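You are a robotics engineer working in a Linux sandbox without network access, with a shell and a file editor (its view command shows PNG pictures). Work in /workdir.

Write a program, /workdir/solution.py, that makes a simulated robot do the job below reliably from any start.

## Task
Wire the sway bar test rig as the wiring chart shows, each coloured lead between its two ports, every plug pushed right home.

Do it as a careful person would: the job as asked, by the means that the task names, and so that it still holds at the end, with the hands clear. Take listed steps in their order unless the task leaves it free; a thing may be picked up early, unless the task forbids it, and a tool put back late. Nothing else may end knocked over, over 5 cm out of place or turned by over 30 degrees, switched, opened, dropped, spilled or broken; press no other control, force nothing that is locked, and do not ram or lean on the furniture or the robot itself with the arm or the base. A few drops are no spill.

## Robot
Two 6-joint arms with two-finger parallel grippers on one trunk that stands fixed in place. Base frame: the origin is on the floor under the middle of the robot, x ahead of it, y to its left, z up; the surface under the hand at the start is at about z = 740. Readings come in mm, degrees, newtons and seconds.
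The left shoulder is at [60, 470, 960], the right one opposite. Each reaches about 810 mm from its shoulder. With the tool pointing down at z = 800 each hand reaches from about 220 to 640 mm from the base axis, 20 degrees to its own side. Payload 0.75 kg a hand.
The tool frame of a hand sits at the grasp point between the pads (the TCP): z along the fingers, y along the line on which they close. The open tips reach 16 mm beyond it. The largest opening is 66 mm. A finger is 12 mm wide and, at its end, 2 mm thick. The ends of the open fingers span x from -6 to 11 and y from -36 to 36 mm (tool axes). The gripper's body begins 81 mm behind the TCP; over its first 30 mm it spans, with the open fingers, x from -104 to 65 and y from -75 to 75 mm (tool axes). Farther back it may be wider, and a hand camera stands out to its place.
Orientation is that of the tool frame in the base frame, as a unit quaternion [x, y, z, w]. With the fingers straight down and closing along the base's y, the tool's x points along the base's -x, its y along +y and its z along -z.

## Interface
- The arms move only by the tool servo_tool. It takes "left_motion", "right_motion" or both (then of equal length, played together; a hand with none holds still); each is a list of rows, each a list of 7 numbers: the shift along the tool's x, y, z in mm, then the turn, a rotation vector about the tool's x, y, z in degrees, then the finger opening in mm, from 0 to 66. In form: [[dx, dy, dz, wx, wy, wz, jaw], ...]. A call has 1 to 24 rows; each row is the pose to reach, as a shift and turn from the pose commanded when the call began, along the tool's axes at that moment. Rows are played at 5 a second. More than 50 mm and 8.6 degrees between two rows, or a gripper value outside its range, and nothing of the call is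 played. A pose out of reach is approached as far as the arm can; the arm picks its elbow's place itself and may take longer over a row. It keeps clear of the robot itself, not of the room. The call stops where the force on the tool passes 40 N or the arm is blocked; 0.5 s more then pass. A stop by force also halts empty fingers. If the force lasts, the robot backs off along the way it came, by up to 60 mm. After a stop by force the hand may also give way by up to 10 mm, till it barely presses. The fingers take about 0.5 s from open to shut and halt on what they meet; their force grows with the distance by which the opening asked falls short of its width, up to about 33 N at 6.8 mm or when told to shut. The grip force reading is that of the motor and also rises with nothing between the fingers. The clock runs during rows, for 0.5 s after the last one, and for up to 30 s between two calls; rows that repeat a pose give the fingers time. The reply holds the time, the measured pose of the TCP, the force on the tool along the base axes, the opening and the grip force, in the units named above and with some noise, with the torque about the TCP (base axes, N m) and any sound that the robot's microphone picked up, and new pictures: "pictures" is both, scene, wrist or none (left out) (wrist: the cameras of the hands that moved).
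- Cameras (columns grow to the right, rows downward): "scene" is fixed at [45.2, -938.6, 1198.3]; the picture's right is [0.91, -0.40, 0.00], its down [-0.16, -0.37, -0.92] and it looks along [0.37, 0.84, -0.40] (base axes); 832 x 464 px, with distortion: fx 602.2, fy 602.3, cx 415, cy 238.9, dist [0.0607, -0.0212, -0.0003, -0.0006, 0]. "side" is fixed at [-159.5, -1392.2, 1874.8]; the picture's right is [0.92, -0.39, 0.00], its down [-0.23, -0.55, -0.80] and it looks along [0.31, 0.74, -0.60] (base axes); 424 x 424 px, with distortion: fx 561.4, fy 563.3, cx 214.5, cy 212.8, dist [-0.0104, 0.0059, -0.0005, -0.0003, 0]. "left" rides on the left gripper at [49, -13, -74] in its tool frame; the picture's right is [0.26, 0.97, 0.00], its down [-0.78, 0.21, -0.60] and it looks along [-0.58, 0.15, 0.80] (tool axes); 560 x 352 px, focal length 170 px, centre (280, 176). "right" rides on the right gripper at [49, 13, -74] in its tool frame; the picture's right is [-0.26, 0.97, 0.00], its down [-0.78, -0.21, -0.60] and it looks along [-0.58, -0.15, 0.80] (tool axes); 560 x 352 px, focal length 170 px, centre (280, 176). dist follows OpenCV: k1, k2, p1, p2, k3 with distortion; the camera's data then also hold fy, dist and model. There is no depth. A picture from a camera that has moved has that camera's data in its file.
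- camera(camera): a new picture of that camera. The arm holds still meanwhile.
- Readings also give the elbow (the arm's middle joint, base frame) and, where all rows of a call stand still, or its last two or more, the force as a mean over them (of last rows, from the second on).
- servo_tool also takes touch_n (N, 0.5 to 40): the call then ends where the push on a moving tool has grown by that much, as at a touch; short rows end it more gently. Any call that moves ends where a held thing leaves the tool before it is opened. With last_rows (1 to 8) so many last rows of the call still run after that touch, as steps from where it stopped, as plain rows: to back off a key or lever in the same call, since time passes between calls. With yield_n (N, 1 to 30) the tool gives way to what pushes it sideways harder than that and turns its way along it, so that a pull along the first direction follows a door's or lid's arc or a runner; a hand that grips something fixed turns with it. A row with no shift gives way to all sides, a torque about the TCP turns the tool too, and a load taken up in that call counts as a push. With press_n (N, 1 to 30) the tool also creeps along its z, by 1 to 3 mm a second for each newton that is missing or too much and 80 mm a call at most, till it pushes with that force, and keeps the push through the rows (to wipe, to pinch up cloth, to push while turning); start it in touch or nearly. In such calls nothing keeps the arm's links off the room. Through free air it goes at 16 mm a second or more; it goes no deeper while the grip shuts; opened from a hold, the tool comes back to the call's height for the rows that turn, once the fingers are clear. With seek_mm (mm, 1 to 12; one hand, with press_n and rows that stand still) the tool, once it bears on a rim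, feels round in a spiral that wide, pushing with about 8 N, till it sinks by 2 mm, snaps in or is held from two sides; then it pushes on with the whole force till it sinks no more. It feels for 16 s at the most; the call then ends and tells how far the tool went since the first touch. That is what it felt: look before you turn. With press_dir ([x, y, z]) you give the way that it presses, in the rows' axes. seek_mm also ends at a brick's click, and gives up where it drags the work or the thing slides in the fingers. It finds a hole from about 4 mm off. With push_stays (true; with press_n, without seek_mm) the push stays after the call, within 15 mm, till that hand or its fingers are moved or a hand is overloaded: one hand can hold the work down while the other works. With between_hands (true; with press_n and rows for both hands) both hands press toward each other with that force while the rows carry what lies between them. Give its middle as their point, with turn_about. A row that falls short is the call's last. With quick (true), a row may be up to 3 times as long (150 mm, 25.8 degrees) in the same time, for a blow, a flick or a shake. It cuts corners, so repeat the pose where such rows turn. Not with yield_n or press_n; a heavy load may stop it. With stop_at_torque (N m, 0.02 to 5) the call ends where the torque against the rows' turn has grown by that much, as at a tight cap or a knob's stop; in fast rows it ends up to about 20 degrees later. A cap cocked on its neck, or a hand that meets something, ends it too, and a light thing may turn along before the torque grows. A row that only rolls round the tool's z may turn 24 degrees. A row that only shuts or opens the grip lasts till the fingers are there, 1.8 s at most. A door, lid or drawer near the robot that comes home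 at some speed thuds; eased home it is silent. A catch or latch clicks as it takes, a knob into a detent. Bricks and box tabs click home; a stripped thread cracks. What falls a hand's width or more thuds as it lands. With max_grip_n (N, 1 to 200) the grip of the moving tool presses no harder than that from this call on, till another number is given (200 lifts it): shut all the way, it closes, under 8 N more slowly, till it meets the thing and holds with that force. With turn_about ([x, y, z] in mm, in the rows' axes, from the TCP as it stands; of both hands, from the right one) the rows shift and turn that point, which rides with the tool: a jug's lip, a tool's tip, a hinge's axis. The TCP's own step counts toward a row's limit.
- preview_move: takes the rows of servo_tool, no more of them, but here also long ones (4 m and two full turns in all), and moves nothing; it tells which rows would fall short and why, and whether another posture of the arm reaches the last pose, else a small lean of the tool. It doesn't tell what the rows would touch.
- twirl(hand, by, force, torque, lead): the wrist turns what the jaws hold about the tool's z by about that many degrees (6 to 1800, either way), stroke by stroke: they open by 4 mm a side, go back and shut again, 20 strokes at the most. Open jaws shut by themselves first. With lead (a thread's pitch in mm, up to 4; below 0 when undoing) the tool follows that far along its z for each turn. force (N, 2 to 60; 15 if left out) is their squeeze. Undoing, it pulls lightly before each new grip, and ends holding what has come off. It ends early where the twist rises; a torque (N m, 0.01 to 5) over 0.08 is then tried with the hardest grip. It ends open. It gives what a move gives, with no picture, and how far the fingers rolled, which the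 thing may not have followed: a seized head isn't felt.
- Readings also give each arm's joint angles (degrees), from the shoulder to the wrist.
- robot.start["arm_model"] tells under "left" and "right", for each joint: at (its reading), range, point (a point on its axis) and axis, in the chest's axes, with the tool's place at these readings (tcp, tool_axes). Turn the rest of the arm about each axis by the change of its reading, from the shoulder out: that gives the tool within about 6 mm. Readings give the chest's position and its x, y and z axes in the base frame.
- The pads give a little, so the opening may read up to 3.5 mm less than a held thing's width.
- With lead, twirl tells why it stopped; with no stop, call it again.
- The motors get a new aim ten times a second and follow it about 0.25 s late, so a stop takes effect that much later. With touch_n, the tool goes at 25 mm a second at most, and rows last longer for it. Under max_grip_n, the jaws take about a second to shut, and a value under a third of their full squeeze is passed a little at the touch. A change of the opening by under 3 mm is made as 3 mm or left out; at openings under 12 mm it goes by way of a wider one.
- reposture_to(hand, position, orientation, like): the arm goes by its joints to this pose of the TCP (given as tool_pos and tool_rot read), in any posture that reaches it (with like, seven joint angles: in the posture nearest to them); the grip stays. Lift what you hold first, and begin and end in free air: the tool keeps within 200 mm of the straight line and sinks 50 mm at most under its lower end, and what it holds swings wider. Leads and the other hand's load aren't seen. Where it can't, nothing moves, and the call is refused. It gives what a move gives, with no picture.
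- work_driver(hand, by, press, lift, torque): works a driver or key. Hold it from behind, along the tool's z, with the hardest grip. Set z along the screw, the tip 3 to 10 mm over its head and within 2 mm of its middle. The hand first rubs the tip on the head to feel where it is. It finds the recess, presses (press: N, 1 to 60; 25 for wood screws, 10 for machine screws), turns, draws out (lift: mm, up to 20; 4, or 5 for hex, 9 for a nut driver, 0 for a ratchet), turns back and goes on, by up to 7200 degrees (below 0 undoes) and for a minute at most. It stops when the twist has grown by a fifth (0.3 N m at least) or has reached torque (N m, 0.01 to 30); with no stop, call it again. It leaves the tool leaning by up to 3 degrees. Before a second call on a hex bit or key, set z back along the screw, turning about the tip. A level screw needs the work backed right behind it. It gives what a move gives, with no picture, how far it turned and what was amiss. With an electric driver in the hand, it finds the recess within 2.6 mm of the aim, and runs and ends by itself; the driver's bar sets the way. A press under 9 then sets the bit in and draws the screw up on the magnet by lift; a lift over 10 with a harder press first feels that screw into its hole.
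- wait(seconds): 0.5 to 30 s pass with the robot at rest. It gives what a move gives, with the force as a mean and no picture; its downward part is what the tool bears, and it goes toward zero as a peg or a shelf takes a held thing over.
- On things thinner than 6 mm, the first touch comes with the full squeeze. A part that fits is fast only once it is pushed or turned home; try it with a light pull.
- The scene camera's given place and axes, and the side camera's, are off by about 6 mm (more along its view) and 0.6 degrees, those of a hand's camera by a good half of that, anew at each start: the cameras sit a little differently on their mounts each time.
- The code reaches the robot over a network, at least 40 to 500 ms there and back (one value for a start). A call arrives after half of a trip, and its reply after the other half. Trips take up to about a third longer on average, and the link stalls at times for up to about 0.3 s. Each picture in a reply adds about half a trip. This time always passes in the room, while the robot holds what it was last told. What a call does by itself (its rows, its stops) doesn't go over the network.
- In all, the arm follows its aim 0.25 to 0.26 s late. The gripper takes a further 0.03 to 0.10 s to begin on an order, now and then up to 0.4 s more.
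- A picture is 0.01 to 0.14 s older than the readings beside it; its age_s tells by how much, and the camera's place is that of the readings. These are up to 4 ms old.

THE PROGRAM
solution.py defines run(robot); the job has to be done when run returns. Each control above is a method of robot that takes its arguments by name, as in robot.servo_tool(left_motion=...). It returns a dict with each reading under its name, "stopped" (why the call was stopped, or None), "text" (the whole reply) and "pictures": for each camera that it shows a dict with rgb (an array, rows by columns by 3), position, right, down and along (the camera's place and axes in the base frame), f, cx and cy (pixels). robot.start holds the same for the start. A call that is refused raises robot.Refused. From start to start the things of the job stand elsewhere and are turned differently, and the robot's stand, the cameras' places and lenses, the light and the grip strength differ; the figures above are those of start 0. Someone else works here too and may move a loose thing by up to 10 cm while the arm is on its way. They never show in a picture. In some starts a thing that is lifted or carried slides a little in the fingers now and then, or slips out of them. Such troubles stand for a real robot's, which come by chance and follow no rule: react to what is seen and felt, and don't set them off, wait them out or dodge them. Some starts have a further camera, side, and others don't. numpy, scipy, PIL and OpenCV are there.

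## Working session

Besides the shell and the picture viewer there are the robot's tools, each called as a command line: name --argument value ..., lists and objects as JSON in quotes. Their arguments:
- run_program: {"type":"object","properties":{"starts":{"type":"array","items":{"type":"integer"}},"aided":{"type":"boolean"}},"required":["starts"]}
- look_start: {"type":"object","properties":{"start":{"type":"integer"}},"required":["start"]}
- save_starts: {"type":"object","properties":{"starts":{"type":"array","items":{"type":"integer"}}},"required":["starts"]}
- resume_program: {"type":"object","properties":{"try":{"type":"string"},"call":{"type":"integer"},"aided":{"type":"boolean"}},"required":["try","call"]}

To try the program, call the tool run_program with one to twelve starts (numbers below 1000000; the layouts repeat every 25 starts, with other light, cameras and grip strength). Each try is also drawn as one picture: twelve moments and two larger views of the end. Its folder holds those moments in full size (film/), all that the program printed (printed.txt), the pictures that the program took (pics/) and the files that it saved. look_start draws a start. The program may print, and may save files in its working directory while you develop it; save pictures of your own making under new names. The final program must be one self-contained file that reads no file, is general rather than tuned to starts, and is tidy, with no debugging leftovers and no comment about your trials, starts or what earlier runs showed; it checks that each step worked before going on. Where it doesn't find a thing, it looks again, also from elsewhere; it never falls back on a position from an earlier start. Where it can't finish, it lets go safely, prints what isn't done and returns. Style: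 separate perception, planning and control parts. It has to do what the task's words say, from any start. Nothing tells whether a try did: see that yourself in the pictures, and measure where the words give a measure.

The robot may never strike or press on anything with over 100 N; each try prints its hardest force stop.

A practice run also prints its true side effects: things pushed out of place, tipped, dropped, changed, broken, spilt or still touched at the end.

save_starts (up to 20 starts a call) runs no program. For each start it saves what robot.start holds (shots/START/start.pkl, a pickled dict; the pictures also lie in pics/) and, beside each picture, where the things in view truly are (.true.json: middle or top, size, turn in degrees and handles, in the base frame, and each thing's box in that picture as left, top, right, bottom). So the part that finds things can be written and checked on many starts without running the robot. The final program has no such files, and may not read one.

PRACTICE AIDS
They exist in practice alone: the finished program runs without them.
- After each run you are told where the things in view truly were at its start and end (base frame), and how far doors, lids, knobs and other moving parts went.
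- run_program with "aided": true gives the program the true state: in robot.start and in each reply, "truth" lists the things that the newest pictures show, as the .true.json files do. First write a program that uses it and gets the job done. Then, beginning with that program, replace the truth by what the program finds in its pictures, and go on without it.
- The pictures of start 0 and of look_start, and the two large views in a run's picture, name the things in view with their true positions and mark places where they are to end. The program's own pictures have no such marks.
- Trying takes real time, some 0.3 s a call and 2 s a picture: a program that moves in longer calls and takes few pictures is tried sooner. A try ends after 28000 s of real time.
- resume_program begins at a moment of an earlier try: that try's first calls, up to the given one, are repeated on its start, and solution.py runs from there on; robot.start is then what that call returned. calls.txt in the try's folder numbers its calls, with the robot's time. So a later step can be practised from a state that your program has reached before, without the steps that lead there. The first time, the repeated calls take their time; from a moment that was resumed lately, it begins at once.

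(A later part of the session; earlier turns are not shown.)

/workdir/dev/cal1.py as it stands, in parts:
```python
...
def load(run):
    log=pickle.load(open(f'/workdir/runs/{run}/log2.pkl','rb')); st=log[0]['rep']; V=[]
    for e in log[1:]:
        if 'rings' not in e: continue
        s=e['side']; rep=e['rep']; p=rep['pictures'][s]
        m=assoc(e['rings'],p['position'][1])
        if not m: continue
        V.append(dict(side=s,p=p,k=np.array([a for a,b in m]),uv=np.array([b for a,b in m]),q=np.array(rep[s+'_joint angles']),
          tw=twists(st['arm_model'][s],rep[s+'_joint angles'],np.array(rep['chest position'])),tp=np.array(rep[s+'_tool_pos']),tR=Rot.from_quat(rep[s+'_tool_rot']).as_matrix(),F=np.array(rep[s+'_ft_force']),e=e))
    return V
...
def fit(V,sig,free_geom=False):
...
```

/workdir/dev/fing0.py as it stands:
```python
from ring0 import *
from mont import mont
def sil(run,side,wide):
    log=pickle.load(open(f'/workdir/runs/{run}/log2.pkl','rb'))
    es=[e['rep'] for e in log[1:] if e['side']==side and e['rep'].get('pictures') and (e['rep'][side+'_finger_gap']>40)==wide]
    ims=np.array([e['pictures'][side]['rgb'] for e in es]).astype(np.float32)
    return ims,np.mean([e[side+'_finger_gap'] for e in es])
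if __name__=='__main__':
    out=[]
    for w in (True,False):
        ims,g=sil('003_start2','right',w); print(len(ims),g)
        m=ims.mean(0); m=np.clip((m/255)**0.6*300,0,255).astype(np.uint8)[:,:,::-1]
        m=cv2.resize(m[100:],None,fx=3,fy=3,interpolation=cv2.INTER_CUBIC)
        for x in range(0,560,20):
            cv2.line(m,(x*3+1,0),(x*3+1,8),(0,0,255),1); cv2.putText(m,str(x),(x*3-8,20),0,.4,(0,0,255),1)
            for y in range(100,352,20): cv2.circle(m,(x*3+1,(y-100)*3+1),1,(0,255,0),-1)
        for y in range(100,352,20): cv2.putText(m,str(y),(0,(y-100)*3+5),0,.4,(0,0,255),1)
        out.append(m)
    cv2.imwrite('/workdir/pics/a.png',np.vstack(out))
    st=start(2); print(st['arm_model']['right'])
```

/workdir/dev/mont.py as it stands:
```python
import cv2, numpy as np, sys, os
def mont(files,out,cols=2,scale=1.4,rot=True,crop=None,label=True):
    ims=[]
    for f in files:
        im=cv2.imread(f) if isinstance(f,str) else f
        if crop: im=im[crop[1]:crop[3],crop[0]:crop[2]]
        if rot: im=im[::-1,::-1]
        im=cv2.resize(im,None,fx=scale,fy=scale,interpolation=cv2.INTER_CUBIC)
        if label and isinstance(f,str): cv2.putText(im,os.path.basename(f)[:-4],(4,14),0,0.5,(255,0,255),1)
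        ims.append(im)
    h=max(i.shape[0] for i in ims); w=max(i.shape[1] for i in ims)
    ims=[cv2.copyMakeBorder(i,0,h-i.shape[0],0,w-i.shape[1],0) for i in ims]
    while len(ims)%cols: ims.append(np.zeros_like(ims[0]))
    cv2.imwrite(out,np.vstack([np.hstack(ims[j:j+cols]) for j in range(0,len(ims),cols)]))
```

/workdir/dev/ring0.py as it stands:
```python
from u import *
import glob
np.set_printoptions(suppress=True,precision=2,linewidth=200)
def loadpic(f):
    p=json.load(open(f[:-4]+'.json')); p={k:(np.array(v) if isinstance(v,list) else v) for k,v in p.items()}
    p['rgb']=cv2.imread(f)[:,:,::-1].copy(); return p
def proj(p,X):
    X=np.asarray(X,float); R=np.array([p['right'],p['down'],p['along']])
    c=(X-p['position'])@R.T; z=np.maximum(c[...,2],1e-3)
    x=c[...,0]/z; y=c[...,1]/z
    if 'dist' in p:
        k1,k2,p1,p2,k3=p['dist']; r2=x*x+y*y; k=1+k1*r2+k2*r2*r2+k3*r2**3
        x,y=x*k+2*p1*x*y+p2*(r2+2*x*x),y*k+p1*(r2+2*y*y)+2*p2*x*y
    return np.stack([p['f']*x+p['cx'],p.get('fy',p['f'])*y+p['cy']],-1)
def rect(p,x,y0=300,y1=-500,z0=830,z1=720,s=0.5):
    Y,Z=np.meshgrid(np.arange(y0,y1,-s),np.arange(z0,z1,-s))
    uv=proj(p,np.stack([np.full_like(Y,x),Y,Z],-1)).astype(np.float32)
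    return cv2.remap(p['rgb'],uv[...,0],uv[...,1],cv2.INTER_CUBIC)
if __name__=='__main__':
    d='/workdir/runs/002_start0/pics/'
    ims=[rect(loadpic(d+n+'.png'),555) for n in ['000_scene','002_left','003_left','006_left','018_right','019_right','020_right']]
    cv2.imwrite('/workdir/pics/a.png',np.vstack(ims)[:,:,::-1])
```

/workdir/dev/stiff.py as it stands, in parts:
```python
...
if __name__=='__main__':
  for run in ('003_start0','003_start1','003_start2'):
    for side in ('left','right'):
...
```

View /workdir/pics/a.png

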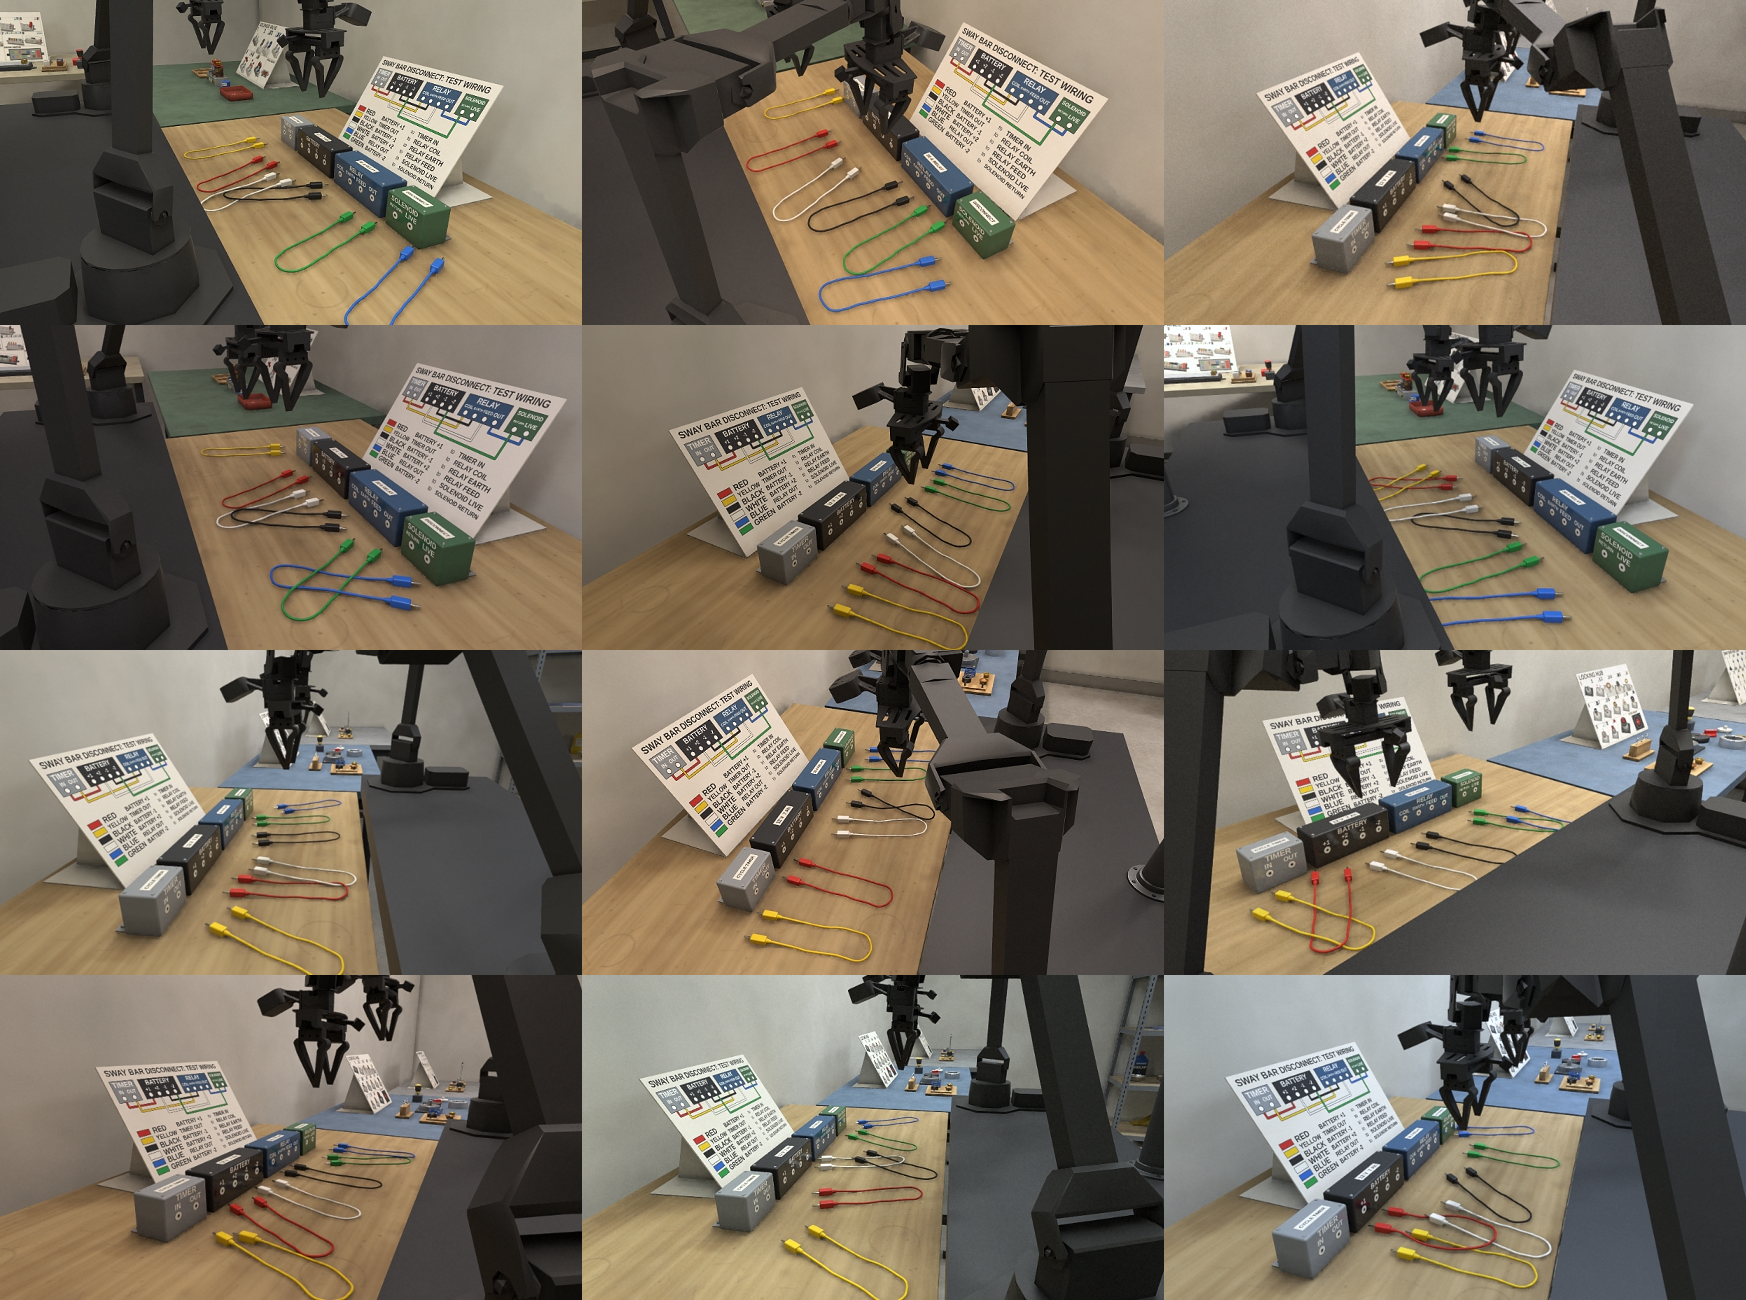

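```bash
mkdir -p /workdir/src && cd /workdir/src && cat > a_geometry.py <<'E'
"""Wires the sway bar test rig as its chart shows.

The file has five parts: geometry, perception, planning, control, and the job that joins them.
Lengths are in mm, angles in degrees and forces in N; places are in the base frame unless noted.
"""
import itertools
from dataclasses import dataclass, field

import cv2
import numpy as np
from scipy import ndimage
from scipy.optimize import least_squares
from scipy.spatial.transform import Rotation

# ======================================================================================
# Geometry
# ======================================================================================

X, Y, Z = np.eye(3)
SIDES = {"left": 1, "right": -1}
REAL_JOINTS = [0, 1, 3, 4, 5, 6]


def turn(vector):
    """The rotation matrix of a rotation vector."""
    return cv2.Rodrigues(np.radians(np.asarray(vector, float)))[0]


def turn_vector(matrix):
    """The rotation vector of a rotation matrix."""
    return Rotation.from_matrix(matrix).as_rotvec(degrees=True)


def length(vector):
    return np.linalg.norm(vector, axis=-1)


def unit(vector):
    return vector / np.maximum(length(vector), 1e-9)[..., None]


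def box_corners(xs, ys, zs):
    return np.array(list(itertools.product(xs, ys, zs)), float)


class Pose:
    """A place and its axes. `a @ b` carries a pose or points b from a's frame into a's parent's."""

    def __init__(self, p=(0, 0, 0), R=np.eye(3)):
        self.p, self.R = np.array(p, float), R

    def __matmul__(self, other):
        if isinstance(other, Pose):
            return Pose(self.R @ other.p + self.p, self.R @ other.R)
        return np.asarray(other, float) @ self.R.T + self.p

    def inverse(self):
        return Pose(-self.R.T @ self.p, self.R.T)

    def shifted(self, shift):
        return Pose(self.p + shift, self.R)

    def toward(self, other, share):
        """The pose that lies this share of the way to another."""
        return Pose(self.p + share * (other.p - self.p), self.R @ turn(share * turn_vector(self.R.T @ other.R)))

    @property
    def heading(self):
        return np.degrees(np.arctan2(self.R[1, 0], self.R[0, 0]))

    @property
    def pitch(self):
        return np.degrees(np.arcsin(np.clip(self.R[2, 0], -1, 1)))


def lying(place, heading, pitch=0.0):
    """The pose whose x axis has this heading and rises by this pitch."""
    return Pose(place, turn(heading * Z) @ turn(-pitch * Y))


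def hand_pose(place, heading=0.0, tilt=20.0, roll=0.0):
    """A tool pose with the fingers down, their tips tilted forward and rolled about the heading."""
    return Pose(place, turn(heading * Z) @ turn(roll * X) @ turn(-tilt * Y) @ np.diag([-1.0, 1.0, -1.0]))


class Kinematics:
    """One arm's chain of joints."""

    def __init__(self, model, chest):
        self.points = chest @ np.array(model["point"])[REAL_JOINTS]
        self.axes = unit(np.array(model["axis"])[REAL_JOINTS] @ chest.R.T)
        self.rest = np.array(model["at"])[REAL_JOINTS]
        self.limits = np.array(model["range"])[REAL_JOINTS]
        self.tool = chest @ Pose(model["tcp"], Rotation.from_matrix(np.transpose(model["tool_axes"])).as_matrix())

    def _chain(self, joints):
        moved, axes, points = Pose(), [], []
        for axis, point, angle in zip(self.axes, self.points, joints - self.rest):
            axes.append(moved.R @ axis)
            points.append(moved @ point)
            R = turn(axis * angle)
            moved = moved @ Pose(point - R @ point, R)
        return moved @ self.tool, np.array(axes), np.array(points)

    def forward(self, joints):
        return self._chain(joints)[0]

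    def inverse(self, pose, joints):
        """The joint angles, near the given ones, that come closest to a tool pose."""
        joints = np.array(joints, float)
        for _ in range(40):
            tool, axes, points = self._chain(joints)
            error = np.r_[pose.p - tool.p, 3 * turn_vector(pose.R @ tool.R.T)]
            if abs(error).max() < 0.01:
                break
            jacobian = np.c_[np.radians(np.cross(axes, tool.p - points)), 3 * axes].T
            change = np.linalg.solve(jacobian.T @ jacobian + 0.01 * np.eye(6), jacobian.T @ error)
            joints += change * min(1, 15 / max(abs(change).max(), 1e-9))
        return joints

    def torques(self, joints, force, place):
        """The joint torques (N m) with which the tool exerts a force at a place."""
        _, axes, points = self._chain(joints)
        return np.cross(axes, place - points) @ force / 1000


E
cat > /workdir/dev/fing2.py <<'E'
import sys,pickle; sys.path.insert(0,'/workdir/src')
from a_geometry import *
import cal1
from fing0 import sil
np.set_printoptions(suppress=True,precision=2,linewidth=200)
EDGES=np.array([[[-6,.7,10],[-21,7,-50]],[[6,4,11],[14,24,-32]]],float)
def proj(cam,P):
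    c=cam.inverse()@P; return 169.7*c[...,:2]/c[...,2:]+[280,176]
def edge(E,sg,gap): return (E+[0,gap/2,0])*[1,sg,1]
def measure(grey,ends,inside):
    t=np.linspace(0,1,40); pts=ends[0]+t[:,None]*(ends[1]-ends[0]); n=unit(ends[1]-ends[0])[::-1]*[1,-1]; n*=np.sign((pts[20]-inside)@n)
    o=np.arange(-30,30.1,.5); uv=(pts[:,None]+o[:,None]*n).astype(np.float32)
    g=ndimage.gaussian_filter1d(cv2.remap(grey,uv[...,0],uv[...,1],cv2.INTER_LINEAR,borderMode=cv2.BORDER_REPLICATE),2.5,axis=1,order=1)
    a,b=np.meshgrid(np.arange(len(o)),np.arange(len(o)),indexing='ij'); idx=np.rint(a[...,None]+(b-a)[...,None]*t).astype(int)
    s=np.clip(g[np.arange(40),idx],0,None)**.5; s=s.sum(-1); i,j=np.unravel_index(s.argmax(),s.shape)
    out=[]
    for k in range(40):
        w=np.clip(g[k],0,None)**3*(abs(np.arange(len(o))-idx[i,j,k])<=4); out.append(pts[k]+n*(w@o)/w.sum())
    return np.array(out)
data=[]
for run in ('003_start0','003_start1','003_start2'):
    V=cal1.load(run); e=1e-6; sig=np.array([3]*6+[.4]*3+[3]*3+[e,e]+[e]*6); x=cal1.fit(V,sig)
    for s,a in (('left',x[5:25]*sig),('right',x[25:]*sig)):
        v=[v for v in V if v['side']==s]
        cams=[Pose(w['tp'],w['tR']).inverse()@Pose(w['p']['position'],np.array([w['p'][k] for k in ('right','down','along')]).T) for w in v]
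        cam=Pose(np.mean([c.p for c in cams],0),Rotation.from_matrix([c.R for c in cams]).mean().as_matrix())
        cam=Pose(cam.p+a[9:12],turn(a[6:9])@cam.R)
        ims,gap=sil(run,s,True); grey=ims.mean(0).mean(2)
        m=[(sg,k,measure(grey,proj(cam,edge(EDGES[k],sg,gap)),proj(cam,edge(np.array([0,8,-15.]),sg,gap)))) for sg in (1,-1) for k in (0,1)]
        data.append((cam,gap,m,grey))
def dist(ends,pts): n=unit(ends[1]-ends[0])[::-1]*[1,-1]; return (pts-ends[0])@n
def res(x):
    E=EDGES.copy(); E[...,:2]+=x[:8].reshape(2,2,2); out=[x[:8]/10]
    for i,(cam,gap,m,_) in enumerate(data):
        d=x[8+7*i:15+7*i]; c=Pose(cam.p+d[:3],turn(d[3:6])@cam.R); c=Pose((0,0,0),turn(d[6]*Z))@c
        out+=[dist(proj(c,edge(E[k],sg,gap)),p)/1 for sg,k,p in m]+[d/[.5,.5,.5,.15,.15,.15,3]]
    return np.concatenate(out)
r=least_squares(res,np.zeros(8+7*6),loss='soft_l1')
E=EDGES.copy(); E[...,:2]+=r.x[:8].reshape(2,2,2); print(E); print(r.x[8:].reshape(6,7)); f=r.fun[8:].reshape(6,-1)[:,:160].reshape(6,4,40); print(np.median(f,2)); print(f.std(2))
ims=[]
for cam,gap,m,grey in data:
    im=cv2.cvtColor(cv2.resize(grey[100:].astype(np.uint8),None,fx=1.5,fy=1.5),cv2.COLOR_GRAY2BGR)
    for _,_,p in m:
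        for q in p: cv2.circle(im,(int(q[0]*1.5+.5),int((q[1]-100)*1.5+.5)),1,(0,0,255),-1)
    ims.append(im)
from mont import mont; mont(ims,'/workdir/pics/a.png',2,1,False)
E
cd /workdir/dev; time python fing2.py
```

```text
 rms 3.369 med 0.179 rig [543.31 -93.19   0.86 772.    80.  ]
  L [ 0.46  0.55 -0.26 -3.68  1.22  0.99 -0.17 -0.15  0.02  3.01 -2.19 -4.7  -0.   -0.   -0.    0.    0.   -0.    0.   -0.  ]
  R [ 2.19  0.25 -0.21 -3.88 -2.06  0.35 -0.06 -0.21 -1.21  5.55  0.87  0.24  0.   -0.    0.    0.    0.   -0.    0.    0.  ]
 rms 0.263 med 0.12 rig [ 537.8  -102.02   -0.36  772.     80.  ]
  L [ 1.54  0.37 -0.12 -3.07 -0.99  5.38  0.05  0.15  0.08 -1.32  0.82  3.78 -0.   -0.    0.   -0.   -0.   -0.   -0.   -0.  ]
  R [-0.06  0.19  0.25 -0.86  0.52 -2.22 -0.23 -0.43  0.1   0.52  0.63 -1.33 -0.    0.   -0.   -0.    0.   -0.    0.    0.  ]
 rms 0.254 med 0.132 rig [ 542.41 -101.16   -0.12  772.     80.  ]
  L [ 1.04  0.99 -0.74 -2.88 -1.06  2.65 -0.13  0.13  0.05  4.45 -1.81 -4.79 -0.   -0.    0.    0.   -0.   -0.    0.   -0.  ]
  R [ 0.07  0.06 -0.11 -0.79 -0.12  2.03 -0.13 -0.16  0.04  0.97  0.55  7.82  0.   -0.    0.    0.    0.   -0.   -0.    0.  ]
[[[ -7.39   2.61  10.  ]
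  [-28.9    8.55 -50.  ]]

 [[  8.84   8.26  11.  ]
  [ 17.85  25.61 -32.  ]]]
[[ 0.31  0.18 -0.   -0.    0.04 -0.02 -0.15]
 [ 1.03 -0.11 -2.16  0.05  0.01  0.02  1.14]
 [-0.27 -0.45  0.66  0.01 -0.01  0.03 -0.35]
 [-0.29 -0.67  0.12  0.01  0.01  0.03 -0.27]
 [ 0.13  0.26  1.09  0.01  0.04 -0.02 -0.16]
 [-0.48  0.24 -2.87  0.01 -0.09 -0.02  0.25]]
[[-0.02 -0.   -0.02  0.04]
 [-0.05  0.06  0.11 -0.03]
 [ 0.06 -0.04 -0.04 -0.05]
 [ 0.08 -0.02 -0.01 -0.02]
 [ 0.04 -0.01 -0.03  0.05]
 [-0.05  0.01  0.09 -0.02]]
[[0.06 0.07 0.18 0.12]
 [0.14 0.24 0.18 0.13]
 [0.06 0.07 0.14 0.16]
 [0.22 0.13 0.08 0.13]
 [0.1  0.06 0.14 0.15]
 [0.24 0.3  0.3  0.13]]
real	0m27.769s
user	0m35.135s
sys	0m0.366s
```

View /workdir/pics/a.png

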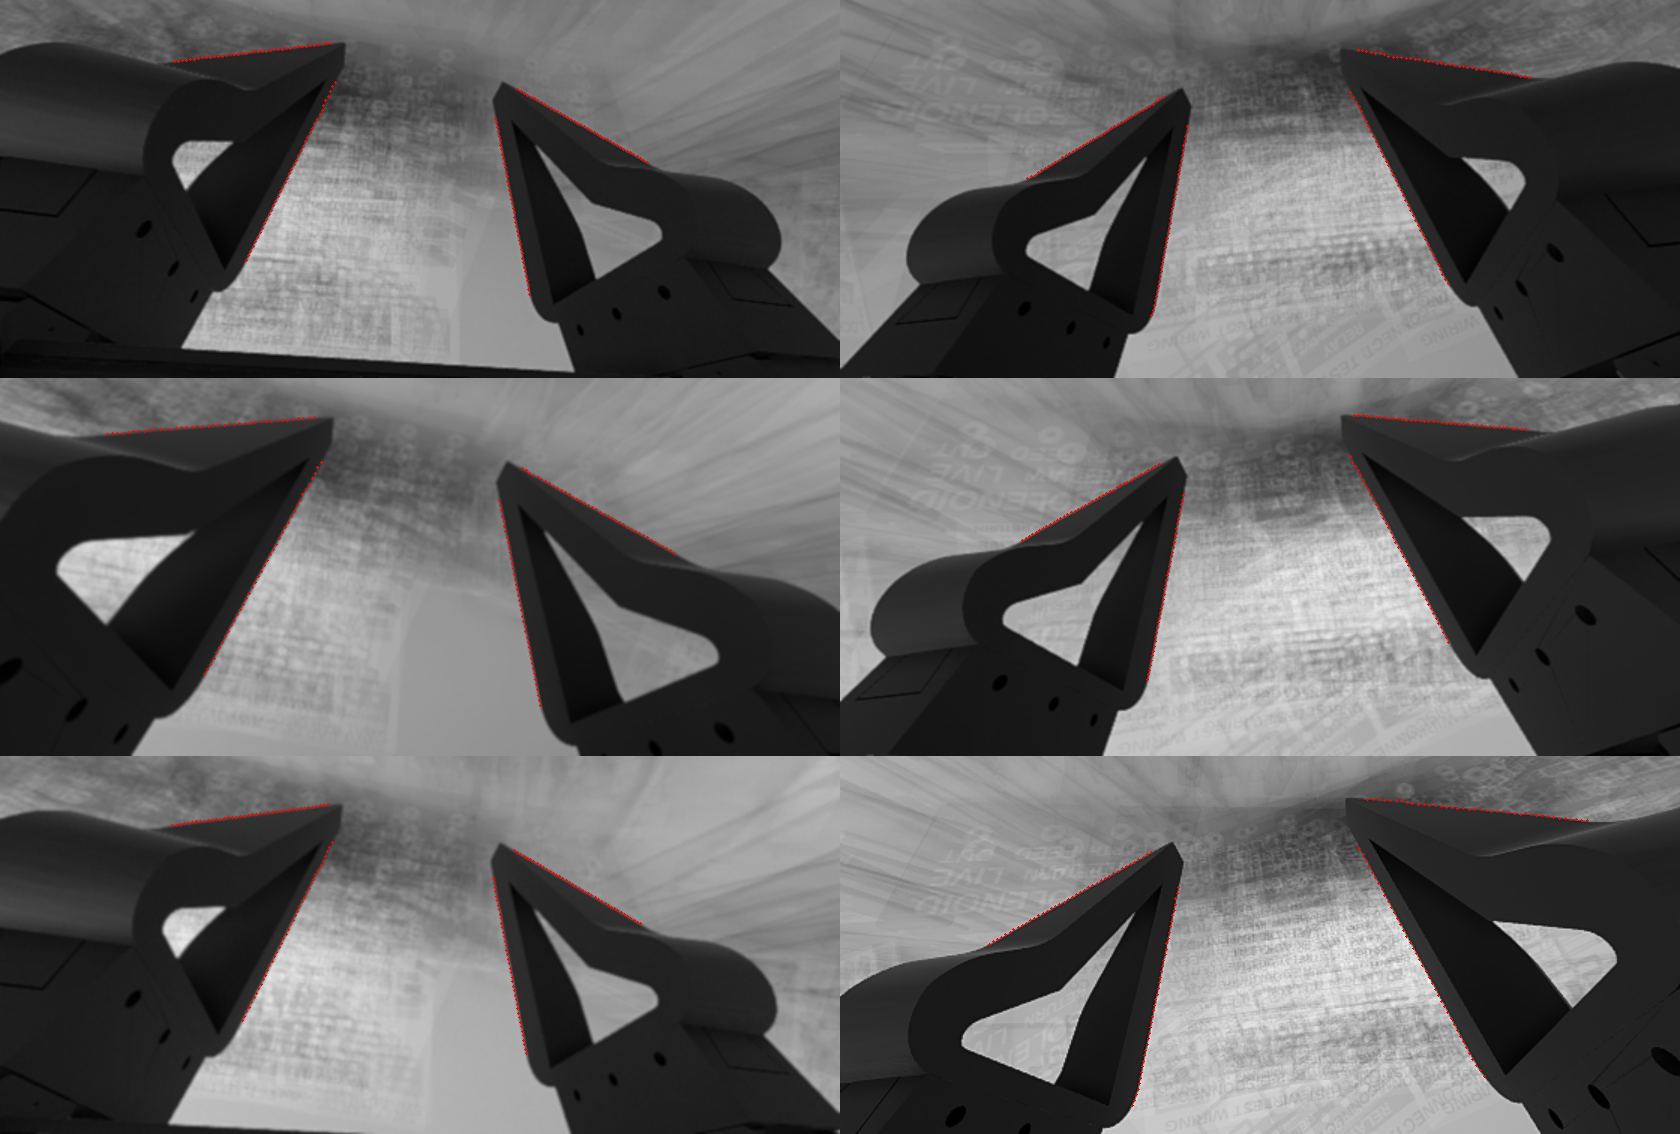

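```bash
cd /workdir/src && cat > b_calib.py <<'E'
# ======================================================================================
# Perception: pictures, the rig, and how the arms and their cameras truly sit
# ======================================================================================

# The rig's frame lies in the middle of its row of sockets, with x pointing into the boxes.
SOCKET_Y = 300.0 - np.array([0, 45, 125, 170, 215, 260, 340, 385, 430, 475, 555, 600])
SOCKETS = SOCKET_Y[:, None] * Y
SOCKET_HEIGHT = 35.0
RING_RADIUS, HOLE_RADIUS = 8.0, 2.7
RIG_OUTLINE = box_corners((-1, 90), (-338, 338), (-SOCKET_HEIGHT, 42))

# Two straight edges of a finger, in the tool frame with y counted outward from its pad.
FINGER_EDGES = np.array([[[-7.0, 1.0, 10], [-26.0, 7.0, -50]], [[7.0, 4.0, 11], [16.0, 24.0, -32]]])


def on_finger(points, finger, gap):
    """Points of a finger (+1 or -1) in the tool frame, at this opening."""
    return (points + gap / 2 * Y) * [1, finger, 1]


class Picture:
    """A hand camera's picture. `camera` is where it was taken from: x right, y down, z along."""

    def __init__(self, data, tool, joints, gap):
        self.rgb = np.asarray(data["rgb"], np.float32)
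        self.focal, self.centre = data["f"], np.array([data["cx"], data["cy"]])
        self.joints, self.gap, self.tool = joints, gap, tool
        self.camera = Pose(data["position"], np.transpose([data["right"], data["down"], data["along"]]))
        self.given_mount = tool.inverse() @ self.camera

    def project(self, points, camera=None):
        seen = (camera or self.camera).inverse() @ points
        return self.focal * seen[..., :2] / np.maximum(seen[..., 2:], 1.0) + self.centre

    def sample(self, image, pixels):
        pixels = pixels.astype(np.float32)
        return cv2.remap(image, pixels[..., 0], pixels[..., 1], cv2.INTER_LINEAR)

    def on_plane(self, pixels, point, normal):
        """Where the rays through some pixels meet a plane."""
        rays = np.c_[(pixels - self.centre) / self.focal, np.ones(len(pixels))] @ self.camera.R.T
        return self.camera.p + rays * ((point - self.camera.p) @ normal / (rays @ normal))[:, None]

    def shows(self, pixels, margin=0):
        size = np.array(self.rgb.shape[1::-1])
        return ((pixels >= margin) & (pixels <= size - 1 - margin)).all(-1)


class Calibration:
    """The offsets of an arm's joint readings (6), and the turn (3) and shift (3) of its camera's mount."""

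    SPREAD = np.array([3.0] * 6 + [0.4] * 3 + [3.0] * 3)

    def __init__(self, kinematics, values=np.zeros(12)):
        self.kinematics, self.values, self.offsets = kinematics, values, values[:6]

    def tool(self, joints):
        return self.kinematics.forward(joints + self.offsets)

    def mount(self, picture):
        given = picture.given_mount
        return Pose(given.p + self.values[9:], turn(self.values[6:9]) @ given.R)

    def camera(self, picture):
        return self.tool(picture.joints) @ self.mount(picture)

    def place(self, picture):
        """Gives a picture the true poses of its tool and camera."""
        picture.tool, picture.camera = self.tool(picture.joints), self.camera(picture)
        return picture


def peak_offset(before, peak, after):
    return 0.5 * (before - after) / min(before - 2 * peak + after, -1e-9)


def find_rings(picture, rig, middle=0.0, reach=(480, 80), least=0.72):
    """The pixels of the white socket rings in a part of the rig's face."""
    step, half = 0.7, 17
    radius = np.hypot(*np.mgrid[-half:half + 1, -half:half + 1]) * step
    ring = np.clip((RING_RADIUS - radius) / step + 0.5, 0, 1) * np.clip((radius - HOLE_RADIUS) / step + 0.5, 0, 1)
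    ring = cv2.GaussianBlur(ring.astype(np.float32), (0, 0), 0.9 / step)
    zs, ys = np.mgrid[-reach[1]:reach[1]:step, middle - reach[0]:middle + reach[0]:step]
    face = picture.sample(picture.rgb.min(2), picture.project(rig @ np.dstack([0 * ys, ys, zs])))
    score = cv2.matchTemplate(face, ring, cv2.TM_CCOEFF_NORMED)
    found = []
    for i, j in np.argwhere((score == ndimage.maximum_filter(score, 15)) & (score > least)):
        inner = 0 < i < score.shape[0] - 1 and 0 < j < score.shape[1] - 1
        if inner and face[i:i + 2 * half, j:j + 2 * half].std() > 6:
            found.append([0, ys[0, j + half] + step * peak_offset(*score[i, j - 1:j + 2]),
                          zs[i + half, 0] + step * peak_offset(*score[i - 1:i + 2, j])])
    pixels = picture.project(rig @ np.reshape(found, (-1, 3)))
    return pixels[picture.shows(pixels, 8)]


def name_rings_by_pattern(picture, pixels, rig):
    """Pairs (socket, pixel), from the uneven spacing of the sockets; none where that is in doubt."""
    if len(pixels) < 5:
        return []
    first, second = np.array(list(itertools.permutations(range(len(pixels)), 2))).T
    upper, lower = np.array(list(itertools.combinations(range(12), 2))).T
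    scores = {}
    for swing in np.arange(-9, 10, 3):
        face = rig @ Pose(R=turn(swing * Z))
        local = face.inverse() @ picture.on_plane(pixels, face.p, face.R[:, 0])
        rings = local[:, 1] + 1j * local[:, 2]
        scale = (rings[second] - rings[first])[:, None] / (SOCKET_Y[lower] - SOCKET_Y[upper])
        for pair, span in np.argwhere(abs(scale - 1) < 0.35):
            along = (rings - rings[first[pair]]) / scale[pair, span] + SOCKET_Y[upper[span]]
            distance = abs(along[:, None] - SOCKET_Y)
            near = np.flatnonzero(distance.min(1) < 4)
            naming = tuple(zip(distance.argmin(1)[near], near))
            shift = abs(rings[near] - along[near]).mean()
            score = (1 - (distance.min(1)[near] / 4) ** 2).sum() - (shift / 120) ** 2
            scores[naming] = max(score, scores.get(naming, score))
    best = max(scores, key=scores.get, default=())
    rival = max((score for naming, score in scores.items() if not set(naming) & set(best)), default=0)
    return [(socket, pixels[i]) for socket, i in best] if len(best) >= 5 and scores[best] > rival + 0.5 else []


def name_rings_by_place(picture, pixels, rig, tolerance):
    """Pairs (socket, pixel) of the rings that lie where a socket is expected."""
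    distance = length(picture.on_plane(pixels, rig.p, rig.R[:, 0])[:, None] - rig @ SOCKETS)
    return [(row.argmin(), pixel) for row, pixel in zip(distance, pixels) if row.min() < tolerance]


def find_finger_edges(pictures):
    """Triples (finger, edge, pixels) along the fingers' outlines, which stay sharp in the pictures' mean."""
    picture, grey = pictures[0], np.mean([p.rgb.mean(2) for p in pictures], axis=0)
    shares, offsets = np.linspace(0, 1, 30), np.arange(-30, 30.1, 0.5)
    steps = np.arange(len(offsets))
    lines = np.rint(steps[:, None, None] + (steps - steps[:, None])[..., None] * shares).astype(int)
    found = []
    for finger, edge in itertools.product((1, -1), FINGER_EDGES):
        start, end, inside = picture.project(on_finger(np.r_[edge, [[0, 8, -15]]], finger, picture.gap),
                                             picture.given_mount)
        normal = unit(end - start)[::-1] * [1, -1]
        normal *= np.sign((start - inside) @ normal)
        pixels = start + shares[:, None] * (end - start)
        profile = picture.sample(grey, pixels[:, None] + offsets[:, None] * normal)
        rise = np.maximum(ndimage.gaussian_filter1d(profile, 2.5, axis=1, order=1), 1e-3)
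        support = np.sqrt(rise)[np.arange(len(shares)), lines].sum(-1)
        line = lines[np.unravel_index(support.argmax(), support.shape)]
        weight = rise ** 3 * (abs(steps - line[:, None]) <= 4)
        found.append((finger, edge, pixels + (weight @ offsets / weight.sum(1))[:, None] * normal))
    return found


def adjust(calibrations, rig, sightings, edges):
    """Fits both arms' calibrations and the rig's pose to what was seen.

    sightings: triples (side, picture, named rings); edges: for each side, a picture and its finger edges.
    """
    def unpack(values):
        fitted = {side: Calibration(calibrations[side].kinematics, values[4 + 12 * i:16 + 12 * i])
                  for i, side in enumerate(SIDES)}
        return fitted, lying(values[:3], values[3])

    def misfit(values):
        fitted, pose = unpack(values)
        parts = [values[4:] / np.tile(Calibration.SPREAD, 2), [(values[2] - rig.p[2]) / 3]]
        for side, picture, named in sightings:
            expected = picture.project(pose @ SOCKETS[[socket for socket, _ in named]], fitted[side].camera(picture))
            parts.append((expected - [pixel for _, pixel in named]).ravel() / 0.2)
        for side, (picture, found) in edges.items():
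            for finger, edge, pixels in found:
                start, end = picture.project(on_finger(edge, finger, picture.gap), fitted[side].mount(picture))
                parts.append((pixels[::3] - start) @ (unit(end - start)[::-1] * [1, -1]) / 0.6)
        return np.concatenate(parts)

    values = np.concatenate([rig.p, [rig.heading]] + [calibrations[side].values for side in SIDES])
    for loss in ("soft_l1", "cauchy"):
        values = least_squares(misfit, values, loss=loss, f_scale=2, max_nfev=25, ftol=1e-4).x
    return unpack(values)


E
cat > /workdir/dev/fing3.py <<'E'
import sys,pickle,time
ns={}; exec(open('/workdir/src/a_geometry.py').read()+open('/workdir/src/b_calib.py').read(),globals())
np.set_printoptions(suppress=True,precision=2,linewidth=200)
D=[]
for run in ('003_start0','003_start1','003_start2'):
    log=pickle.load(open(f'/workdir/runs/{run}/log.pkl','rb')); st=log[0]['rep']
    kin={s:Kinematics(st['arm_model'][s],Pose((0,0,960))) for s in SIDES}; cal={s:Calibration(kin[s]) for s in SIDES}; rig=lying((550,-80,775),0)
    P=[]; t=time.time()
    for e in log[1:]:
        r=e['rep']; s=e['side']
        if not r.get('pictures'): continue
        tool=Pose(r[s+'_tool_pos'],Rotation.from_quat(r[s+'_tool_rot']).as_matrix())
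        p=Picture(r['pictures'][s],tool,kin[s].inverse(tool,np.array(r[s+'_joint angles'])[REAL_JOINTS]),r[s+'_finger_gap']); p.rings=find_rings(p,rig); P.append((s,p))
    print(time.time()-t); S=[(s,p,n) for s,p in P if (n:=name_rings_by_pattern(p,p.rings,rig))]; print(time.time()-t,len(S),len(P))
    cal,rig=adjust(cal,rig,S,{}); print(time.time()-t)
    for s,p in P: cal[s].place(p)
    print('wrong',sum(len({k for k,_ in n}-{k for k,_ in name_rings_by_place(p,p.rings,rig,3)})>1 for s,p,n in S))
    for s,p in P: p.rings=find_rings(p,rig)
    S=[(s,p,n) for s,p in P if (n:=name_rings_by_place(p,p.rings,rig,3))]
    cal,rig=adjust(cal,rig,S,{}); print(rig.p,rig.heading,cal['left'].values,cal['right'].values)
    E=[]
    for s in SIDES:
        for wide in (1,0):
            ps=[p for t,p in P if t==s and (p.gap>40)==wide]; ps[0].gap=np.mean([p.gap for p in ps]); f=find_finger_edges(ps)
            if not wide: f=[x for i,x in enumerate(f) if not (x[0]==-SIDES[s] and i%2==0)]
            E.append((s,ps[0],[(a,int(b[0,0]>0),c) for a,b,c in f]))
    D.append((kin,cal,rig,S,E))
def res(x):
    Ed=FINGER_EDGES.copy(); Ed[...,:2]+=x[:8].reshape(2,2,2); out=[x[:8]/20]; res.e=[]
    for i,(kin,cal,rig,S,E) in enumerate(D):
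        v=x[8+28*i:36+28*i]; c={s:Calibration(kin[s],v[4+12*j:16+12*j]) for j,s in enumerate(SIDES)}; pose=lying(v[:3],v[3])
        out+=[v[4:]/np.tile(Calibration.SPREAD,2),[(v[2]-775)/3]]
        key=v.tobytes()
        if key not in cache: cache[key]=np.concatenate([(p.project(pose@SOCKETS[[k for k,_ in n]],c[s].camera(p))-[q for _,q in n]).ravel()/.2 for s,p,n in S])
        out.append(cache[key])
        for s,p,f in E:
            for a,k,px in f:
                u,w=p.project(on_finger(Ed[k],a,p.gap),c[s].mount(p)); d=(px[::3]-u)@(unit(w-u)[::-1]*[1,-1]); out.append(d/.6); res.e.append(d[[0,-1]])
    return np.concatenate(out)
cache={}
x=np.concatenate([np.zeros(8)]+[np.r_[rig.p,rig.heading,cal['left'].values,cal['right'].values] for _,cal,rig,_,_ in D])
for loss in ('soft_l1','cauchy'): x=least_squares(res,x,loss=loss,f_scale=2,max_nfev=20,ftol=1e-4).x
Ed=FINGER_EDGES.copy(); Ed[...,:2]+=x[:8].reshape(2,2,2); print(Ed.round(2).tolist()); print(x[8:].reshape(3,28)); res(x); print(np.array(res.e).reshape(6,-1).round(1))
E
cd /workdir/dev; time python fing3.py
```

```text
1.7054634094238281
3.757387161254883 33 50
6.372101545333862
wrong 0
[543.51 -95.03 778.37] 0.7539562027789704 [ 0.56  0.21 -0.4  -3.82  1.33  0.89 -0.39 -0.15 -0.02  2.43 -3.05 -6.54] [ 2.05 -0.1  -0.2  -3.84 -1.89 -0.94  0.05 -0.3  -0.06  4.93  1.76 -3.27]
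1.508652925491333
3.2460594177246094 31 50
5.61959171295166
wrong 0
[ 537.7  -102.54  775.42] -0.43586608360856693 [ 1.58  0.13 -0.14 -3.11 -0.92  5.22 -0.01  0.08 -0.   -1.4   0.73  3.03] [-0.09 -0.04  0.29 -0.83  0.62 -2.06 -0.13 -0.46 -0.07  0.26  0.67 -3.24]
1.5579841136932373
3.917165756225586 35 50
7.836514472961426
wrong 0
[ 542.41 -101.56  774.55] -0.14377959857323147 [ 1.08  0.82 -0.77 -2.91 -1.02  2.62 -0.23  0.09  0.04  4.44 -1.97 -5.39] [ 0.04 -0.09 -0.11 -0.76 -0.04  2.02 -0.09 -0.15  0.03  0.58  0.56  6.21]
[[[-4.89, 1.16, 10.0], [-26.55, 7.32, -50.0]], [[9.11, 4.83, 11.0], [17.92, 23.12, -32.0]]]
[[ 542.82  -95.    777.69    0.73    0.64    0.21   -0.41   -3.8     1.32    0.46   -0.36   -0.19   -0.45    2.79   -2.46   -5.68    2.11   -0.15   -0.13   -3.84   -1.92   -1.22    0.07   -0.38
     0.27    5.64    1.83   -2.58]
 [ 537.71 -103.18  775.35   -0.43    1.62    0.16   -0.16   -3.12   -0.94    5.06   -0.04    0.11   -0.2    -1.68    0.26    3.05   -0.05   -0.04    0.29   -0.82    0.63   -2.16   -0.16   -0.44
     0.05    0.15   -0.28   -3.24]
 [ 542.63 -102.05  776.11   -0.17    1.13    0.69   -0.81   -2.92   -1.      2.03   -0.31    0.03   -0.51    4.29   -2.27   -5.02    0.03   -0.06   -0.17   -0.75    0.02    1.51   -0.09   -0.09
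     0.56   -0.35    0.74    4.56]]
[[ 0.3  0.7  0.2  0.3 -0.4 -0.8  0.  -0.9 -0.5 -0.8 -0.6 -0.8  0.2 -1.6]
 [ 0.1 -0.   0.1 -0.2  0.6  0.6  0.1  0.1 -0.2  0.1 -0.3 -0.1  0.1 -0.1]
 [ 0.4  0.1 -0.5 -0.6 -0.   0.2  0.3  0.4 -0.1 -0.1  0.2  0.4 -0.1 -0.5]
 [-0.4  0.5  0.  -0.8 -0.5 -0.7  0.  -0.   0.5  1.2  1.1  1.5  0.4  0.7]
 [ 0.5  0.1  0.2  0.7 -0.7 -1.2 -0.3  0.  -0.1 -0.2 -0.4 -0.5  0.6  1.2]
 [ 0.2 -0.8  0.4  0.1  0.7  0.9 -0.2 -0.6 -0.3 -0.4  0.4  0.3 -0.2 -0.3]]
real	0m34.778s
user	0m43.542s
sys	0m1.493s
```

```bash
cd /workdir/dev; sed -e '/^def res/,$d' fing3.py > fing4.py; cat >> fing4.py <<'E'
pickle.dump([(s,Pose.__name__,p.given_mount.p,p.given_mount.R,p.gap,f,cal[s].values,i) for i,(kin,cal,rig,S,E) in enumerate(D) for s,p,f in E],open('/tmp/fe.pkl','wb'))
E
python fing4.py >/dev/null; cat > fing5.py <<'E'
import sys,pickle,time
exec(open('/workdir/src/a_geometry.py').read()+open('/workdir/src/b_calib.py').read(),globals())
np.set_printoptions(suppress=True,precision=2,linewidth=200)
D=pickle.load(open('/tmp/fe.pkl','rb'))
def res(x,asym):
    Ed=FINGER_EDGES.copy(); Ed[...,:2]+=x[:8].reshape(2,2,2); out=[x[:8]/20,[x[8]/asym[0]],x[9:17]/asym[1]]; res.e=[]
    for j,(s,_,mp,mR,gap,f,cv,i) in enumerate(D):
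        v=x[17+j//2*6:][:6]; cam=Pose(mp+v[3:],turn(v[:3])@mR)
        if j%2: out.append(v/[.4,.4,.4,3,3,3])
        for a,k,px in f:
            c=cam.inverse()@on_finger(Ed[k]+a*np.c_[x[9:17].reshape(2,2,2)[k],[0,0]],a,gap*(1+x[8])); u,w=169.7*c[:,:2]/c[:,2:]+[280,176]; d=(px[::3]-u)@(unit(w-u)[::-1]*[1,-1]); out.append(d/.3); res.e.append(d[[1,-2]])
    return np.concatenate(out)
for asym in ((1e-5,1e-5),(.1,1e-5),(1e-5,3)):
    x=least_squares(res,np.zeros(17+36),args=(asym,),loss='soft_l1').x
    Ed=FINGER_EDGES.copy(); Ed[...,:2]+=x[:8].reshape(2,2,2); print(Ed.round(2).tolist(),x[8:17]); res(x,asym); print(np.array(res.e).reshape(6,-1).round(1)); print(np.c_[x[17:].reshape(6,6),[d[6][6:] for d in D[::2]]])
E
python fing5.py
```

```text
[[[-6.6, 1.17, 10.0], [-28.93, 7.45, -50.0]], [[8.2, 5.42, 11.0], [16.84, 23.84, -32.0]]] [ 0.  0.  0.  0.  0. -0. -0. -0. -0.]
[[-0.   0.2  0.3  0.2  0.1  0.5 -0.2 -0.4 -0.3 -0.3 -0.3 -0.5 -0.4  0.9]
 [ 0.4  0.4 -0.2 -0.2  0.2  0.5  0.2 -0.  -0.3  0.4 -0.4 -0.3 -0.2 -0.1]
 [ 0.1  0.1 -0.6 -0.9  0.1  0.   0.   0.3  0.1  0.   0.3  0.3 -0.7 -0.5]
 [ 0.1 -0.5  0.2 -0.  -0.5 -1.   0.5  0.1  0.4  0.2  0.5 -0.1  0.  -0.1]
 [-0.2 -0.2  0.3  0.6  0.5 -0.1  0.  -0.1  0.1  0.1 -0.4  0.  -0.2  0.4]
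 [-0.2  0.3  0.4 -0.  -0.1 -0.1 -0.2 -0.4 -0.2 -0.2 -0.1 -0.  -0.   0.1]]
[[-0.03  0.06 -0.03  1.02 -1.35 -3.4  -0.39 -0.15 -0.02  2.43 -3.05 -6.54]
 [ 0.33 -0.11  0.24  3.96  1.92 -0.94  0.05 -0.3  -0.06  4.93  1.76 -3.27]
 [ 0.05  0.4  -0.12 -3.52  0.45  5.03 -0.01  0.08 -0.   -1.4   0.73  3.03]
 [-0.69 -0.28 -0.53 -1.51 -1.91 -0.93 -0.13 -0.46 -0.07  0.26  0.67 -3.24]
 [-0.38  0.09 -0.48  2.17 -2.01 -1.4  -0.23  0.09  0.04  4.44 -1.97 -5.39]
 [ 0.23 -0.12  0.63 -1.7   1.07  6.06 -0.09 -0.15  0.03  0.58  0.56  6.21]]
[[[-56.64, 6.86, 10.0], [-78.86, 13.1, -50.0]], [[-4.98, 30.5, 11.0], [3.67, 48.88, -32.0]]] [ 0.59  0.    0.   -0.   -0.   -0.   -0.   -0.    0.  ]
[[-0.   0.1  0.3  0.1  0.1  0.3 -0.1 -0.3 -0.1 -0.2 -0.2 -0.4 -0.4  0.8]
 [ 0.3  0.2 -0.1 -0.1  0.2  0.4  0.2 -0.1 -0.3  0.3 -0.3 -0.2 -0.1 -0. ]
 [ 0.1  0.1 -0.3 -0.4  0.1  0.1 -0.1  0.2  0.   0.   0.1  0.2 -0.6 -0.3]
 [ 0.1 -0.4  0.2  0.  -0.3 -0.7  0.4  0.1  0.3  0.2  0.4 -0.1  0.  -0. ]
 [-0.1 -0.2  0.2  0.4  0.4 -0.   0.  -0.1  0.1  0.1 -0.3  0.  -0.3  0.3]
 [-0.2  0.3  0.4 -0.1 -0.1 -0.  -0.1 -0.3 -0.2 -0.2 -0.1 -0.1 -0.   0.1]]
[[ -0.05   0.05  -0.02   2.38  -9.82  -4.85  -0.39  -0.15  -0.02   2.43  -3.05  -6.54]
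 [  0.21  -0.1    0.1    6.67   9.89  -1.06   0.05  -0.3   -0.06   4.93   1.76  -3.27]
 [  0.03   0.35  -0.2   -4.75  -6.69   8.67  -0.01   0.08  -0.    -1.4    0.73   3.03]
 [ -0.6   -0.28  -0.48  -1.53   5.26  -1.06  -0.13  -0.46  -0.07   0.26   0.67  -3.24]
 [ -0.28   0.13  -0.29   4.28 -10.27  -2.06  -0.23   0.09   0.04   4.44  -1.97  -5.39]
 [  0.19  -0.11   0.55  -2.35   8.97   9.75  -0.09  -0.15   0.03   0.58   0.56   6.21]]
[[[-6.58, 1.17, 10.0], [-28.87, 7.44, -50.0]], [[8.21, 5.4, 11.0], [16.86, 23.8, -32.0]]] [ 0.   -0.05 -0.03 -0.36  0.22  0.18 -0.5  -0.19  0.51]
[[-0.   0.2  0.3  0.2  0.1  0.5 -0.3 -0.3 -0.2 -0.3 -0.3 -0.5 -0.3  0.8]
 [ 0.3  0.4 -0.3 -0.1  0.2  0.5  0.2 -0.  -0.2  0.3 -0.4 -0.3 -0.1 -0.1]
 [ 0.1  0.1 -0.7 -0.8  0.1  0.  -0.1  0.4  0.1 -0.   0.3  0.3 -0.6 -0.6]
 [ 0.1 -0.5  0.1  0.  -0.4 -0.9  0.4  0.2  0.6  0.2  0.6 -0.1  0.  -0.1]
 [-0.2 -0.2  0.3  0.6  0.4 -0.1  0.  -0.   0.1  0.  -0.4  0.  -0.1  0.2]
 [-0.2  0.3  0.3  0.  -0.1 -0.  -0.2 -0.3 -0.1 -0.3 -0.1 -0.1  0.   0.2]]
[[ 0.14  0.15  0.06  0.95 -1.04 -3.51 -0.39 -0.15 -0.02  2.43 -3.05 -6.54]
 [ 0.55 -0.21  0.37  4.05  2.31 -0.86  0.05 -0.3  -0.06  4.93  1.76 -3.27]
 [ 0.19  0.43 -0.06 -3.54  0.67  4.99 -0.01  0.08 -0.   -1.4   0.73  3.03]
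 [-0.56 -0.32 -0.45 -1.47 -1.64 -0.89 -0.13 -0.46 -0.07  0.26  0.67 -3.24]
 [-0.2   0.16 -0.37  2.13 -1.67 -1.5  -0.23  0.09  0.04  4.44 -1.97 -5.39]
 [ 0.38 -0.19  0.71 -1.62  1.31  6.07 -0.09 -0.15  0.03  0.58  0.56  6.21]]
```

```bash
cd /workdir/dev; sed -e '/^def res/,$d' fing3.py | sed -e 's/print(.*$//; s/; $//' > fing6.py; cat >> fing6.py <<'E'
def tw(kin,p):
    t,ax,pt=kin._chain(p.joints); return np.cross(ax,(t.p-100*t.R[:,2])-pt)@(-Z)/400
def fitx(D1,extra):
    kin,cal,rig,S,E=D1
    for s,p,n in S: p.g=tw(kin[s],p)
    def res(v):
        pose=lying(v[:3],v[3]); out=[v[4:28]/np.tile(Calibration.SPREAD,2),v[28:]/np.tile(extra,2),[(v[2]-775)/3]]; e=[]
        for s,p,n in S:
            j=int(s=='right'); w=v[4+12*j:16+12*j].copy(); x=v[28+10*j:38+10*j]; w[1:5]+=x[1:5]*p.g[1:5]; p.focal=169.7*(1+x[0]); p.centre=np.array([280,176])+x[5:7]
            cam=Calibration(kin[s],w).camera(p); c0=kin[s].points[1]; cam=Pose(c0+x[9]*Z,turn([x[7],x[8],0]))@Pose(-c0)@cam
            e.append((p.project(pose@SOCKETS[[k for k,_ in n]],cam)-[q for _,q in n]).ravel()/.2)
        res.e=np.concatenate(e); return np.concatenate(out+e)
    r=least_squares(res,np.r_[rig.p,rig.heading,cal['left'].values,cal['right'].values,np.zeros(20)],loss='cauchy',f_scale=2,max_nfev=20,ftol=1e-4); v=r.x
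    print('cost %.1f'%r.cost,v[:4],v[13:16],v[25:28],(v[28:]*np.tile([100]+[1]*9,2))[np.tile(extra,2)>1e-5])
e=1e-6
for extra in ([e]*10,[.02]+[e]*9,[e]+[2]*4+[e]*5,[e]*5+[3,3]+[e]*3,[e]*7+[1,1,3]):
    print(extra)
    for d in D: fitx(d,extra)
E
python fing6.py
```

```text
Traceback (most recent call last):
  File "/workdir/dev/fing6.py", line 15, in <module>
    cal,rig=adjust(cal,rig,S,{})
                           ^
NameError: name 'S' is not defined. Did you mean: 's'?
```

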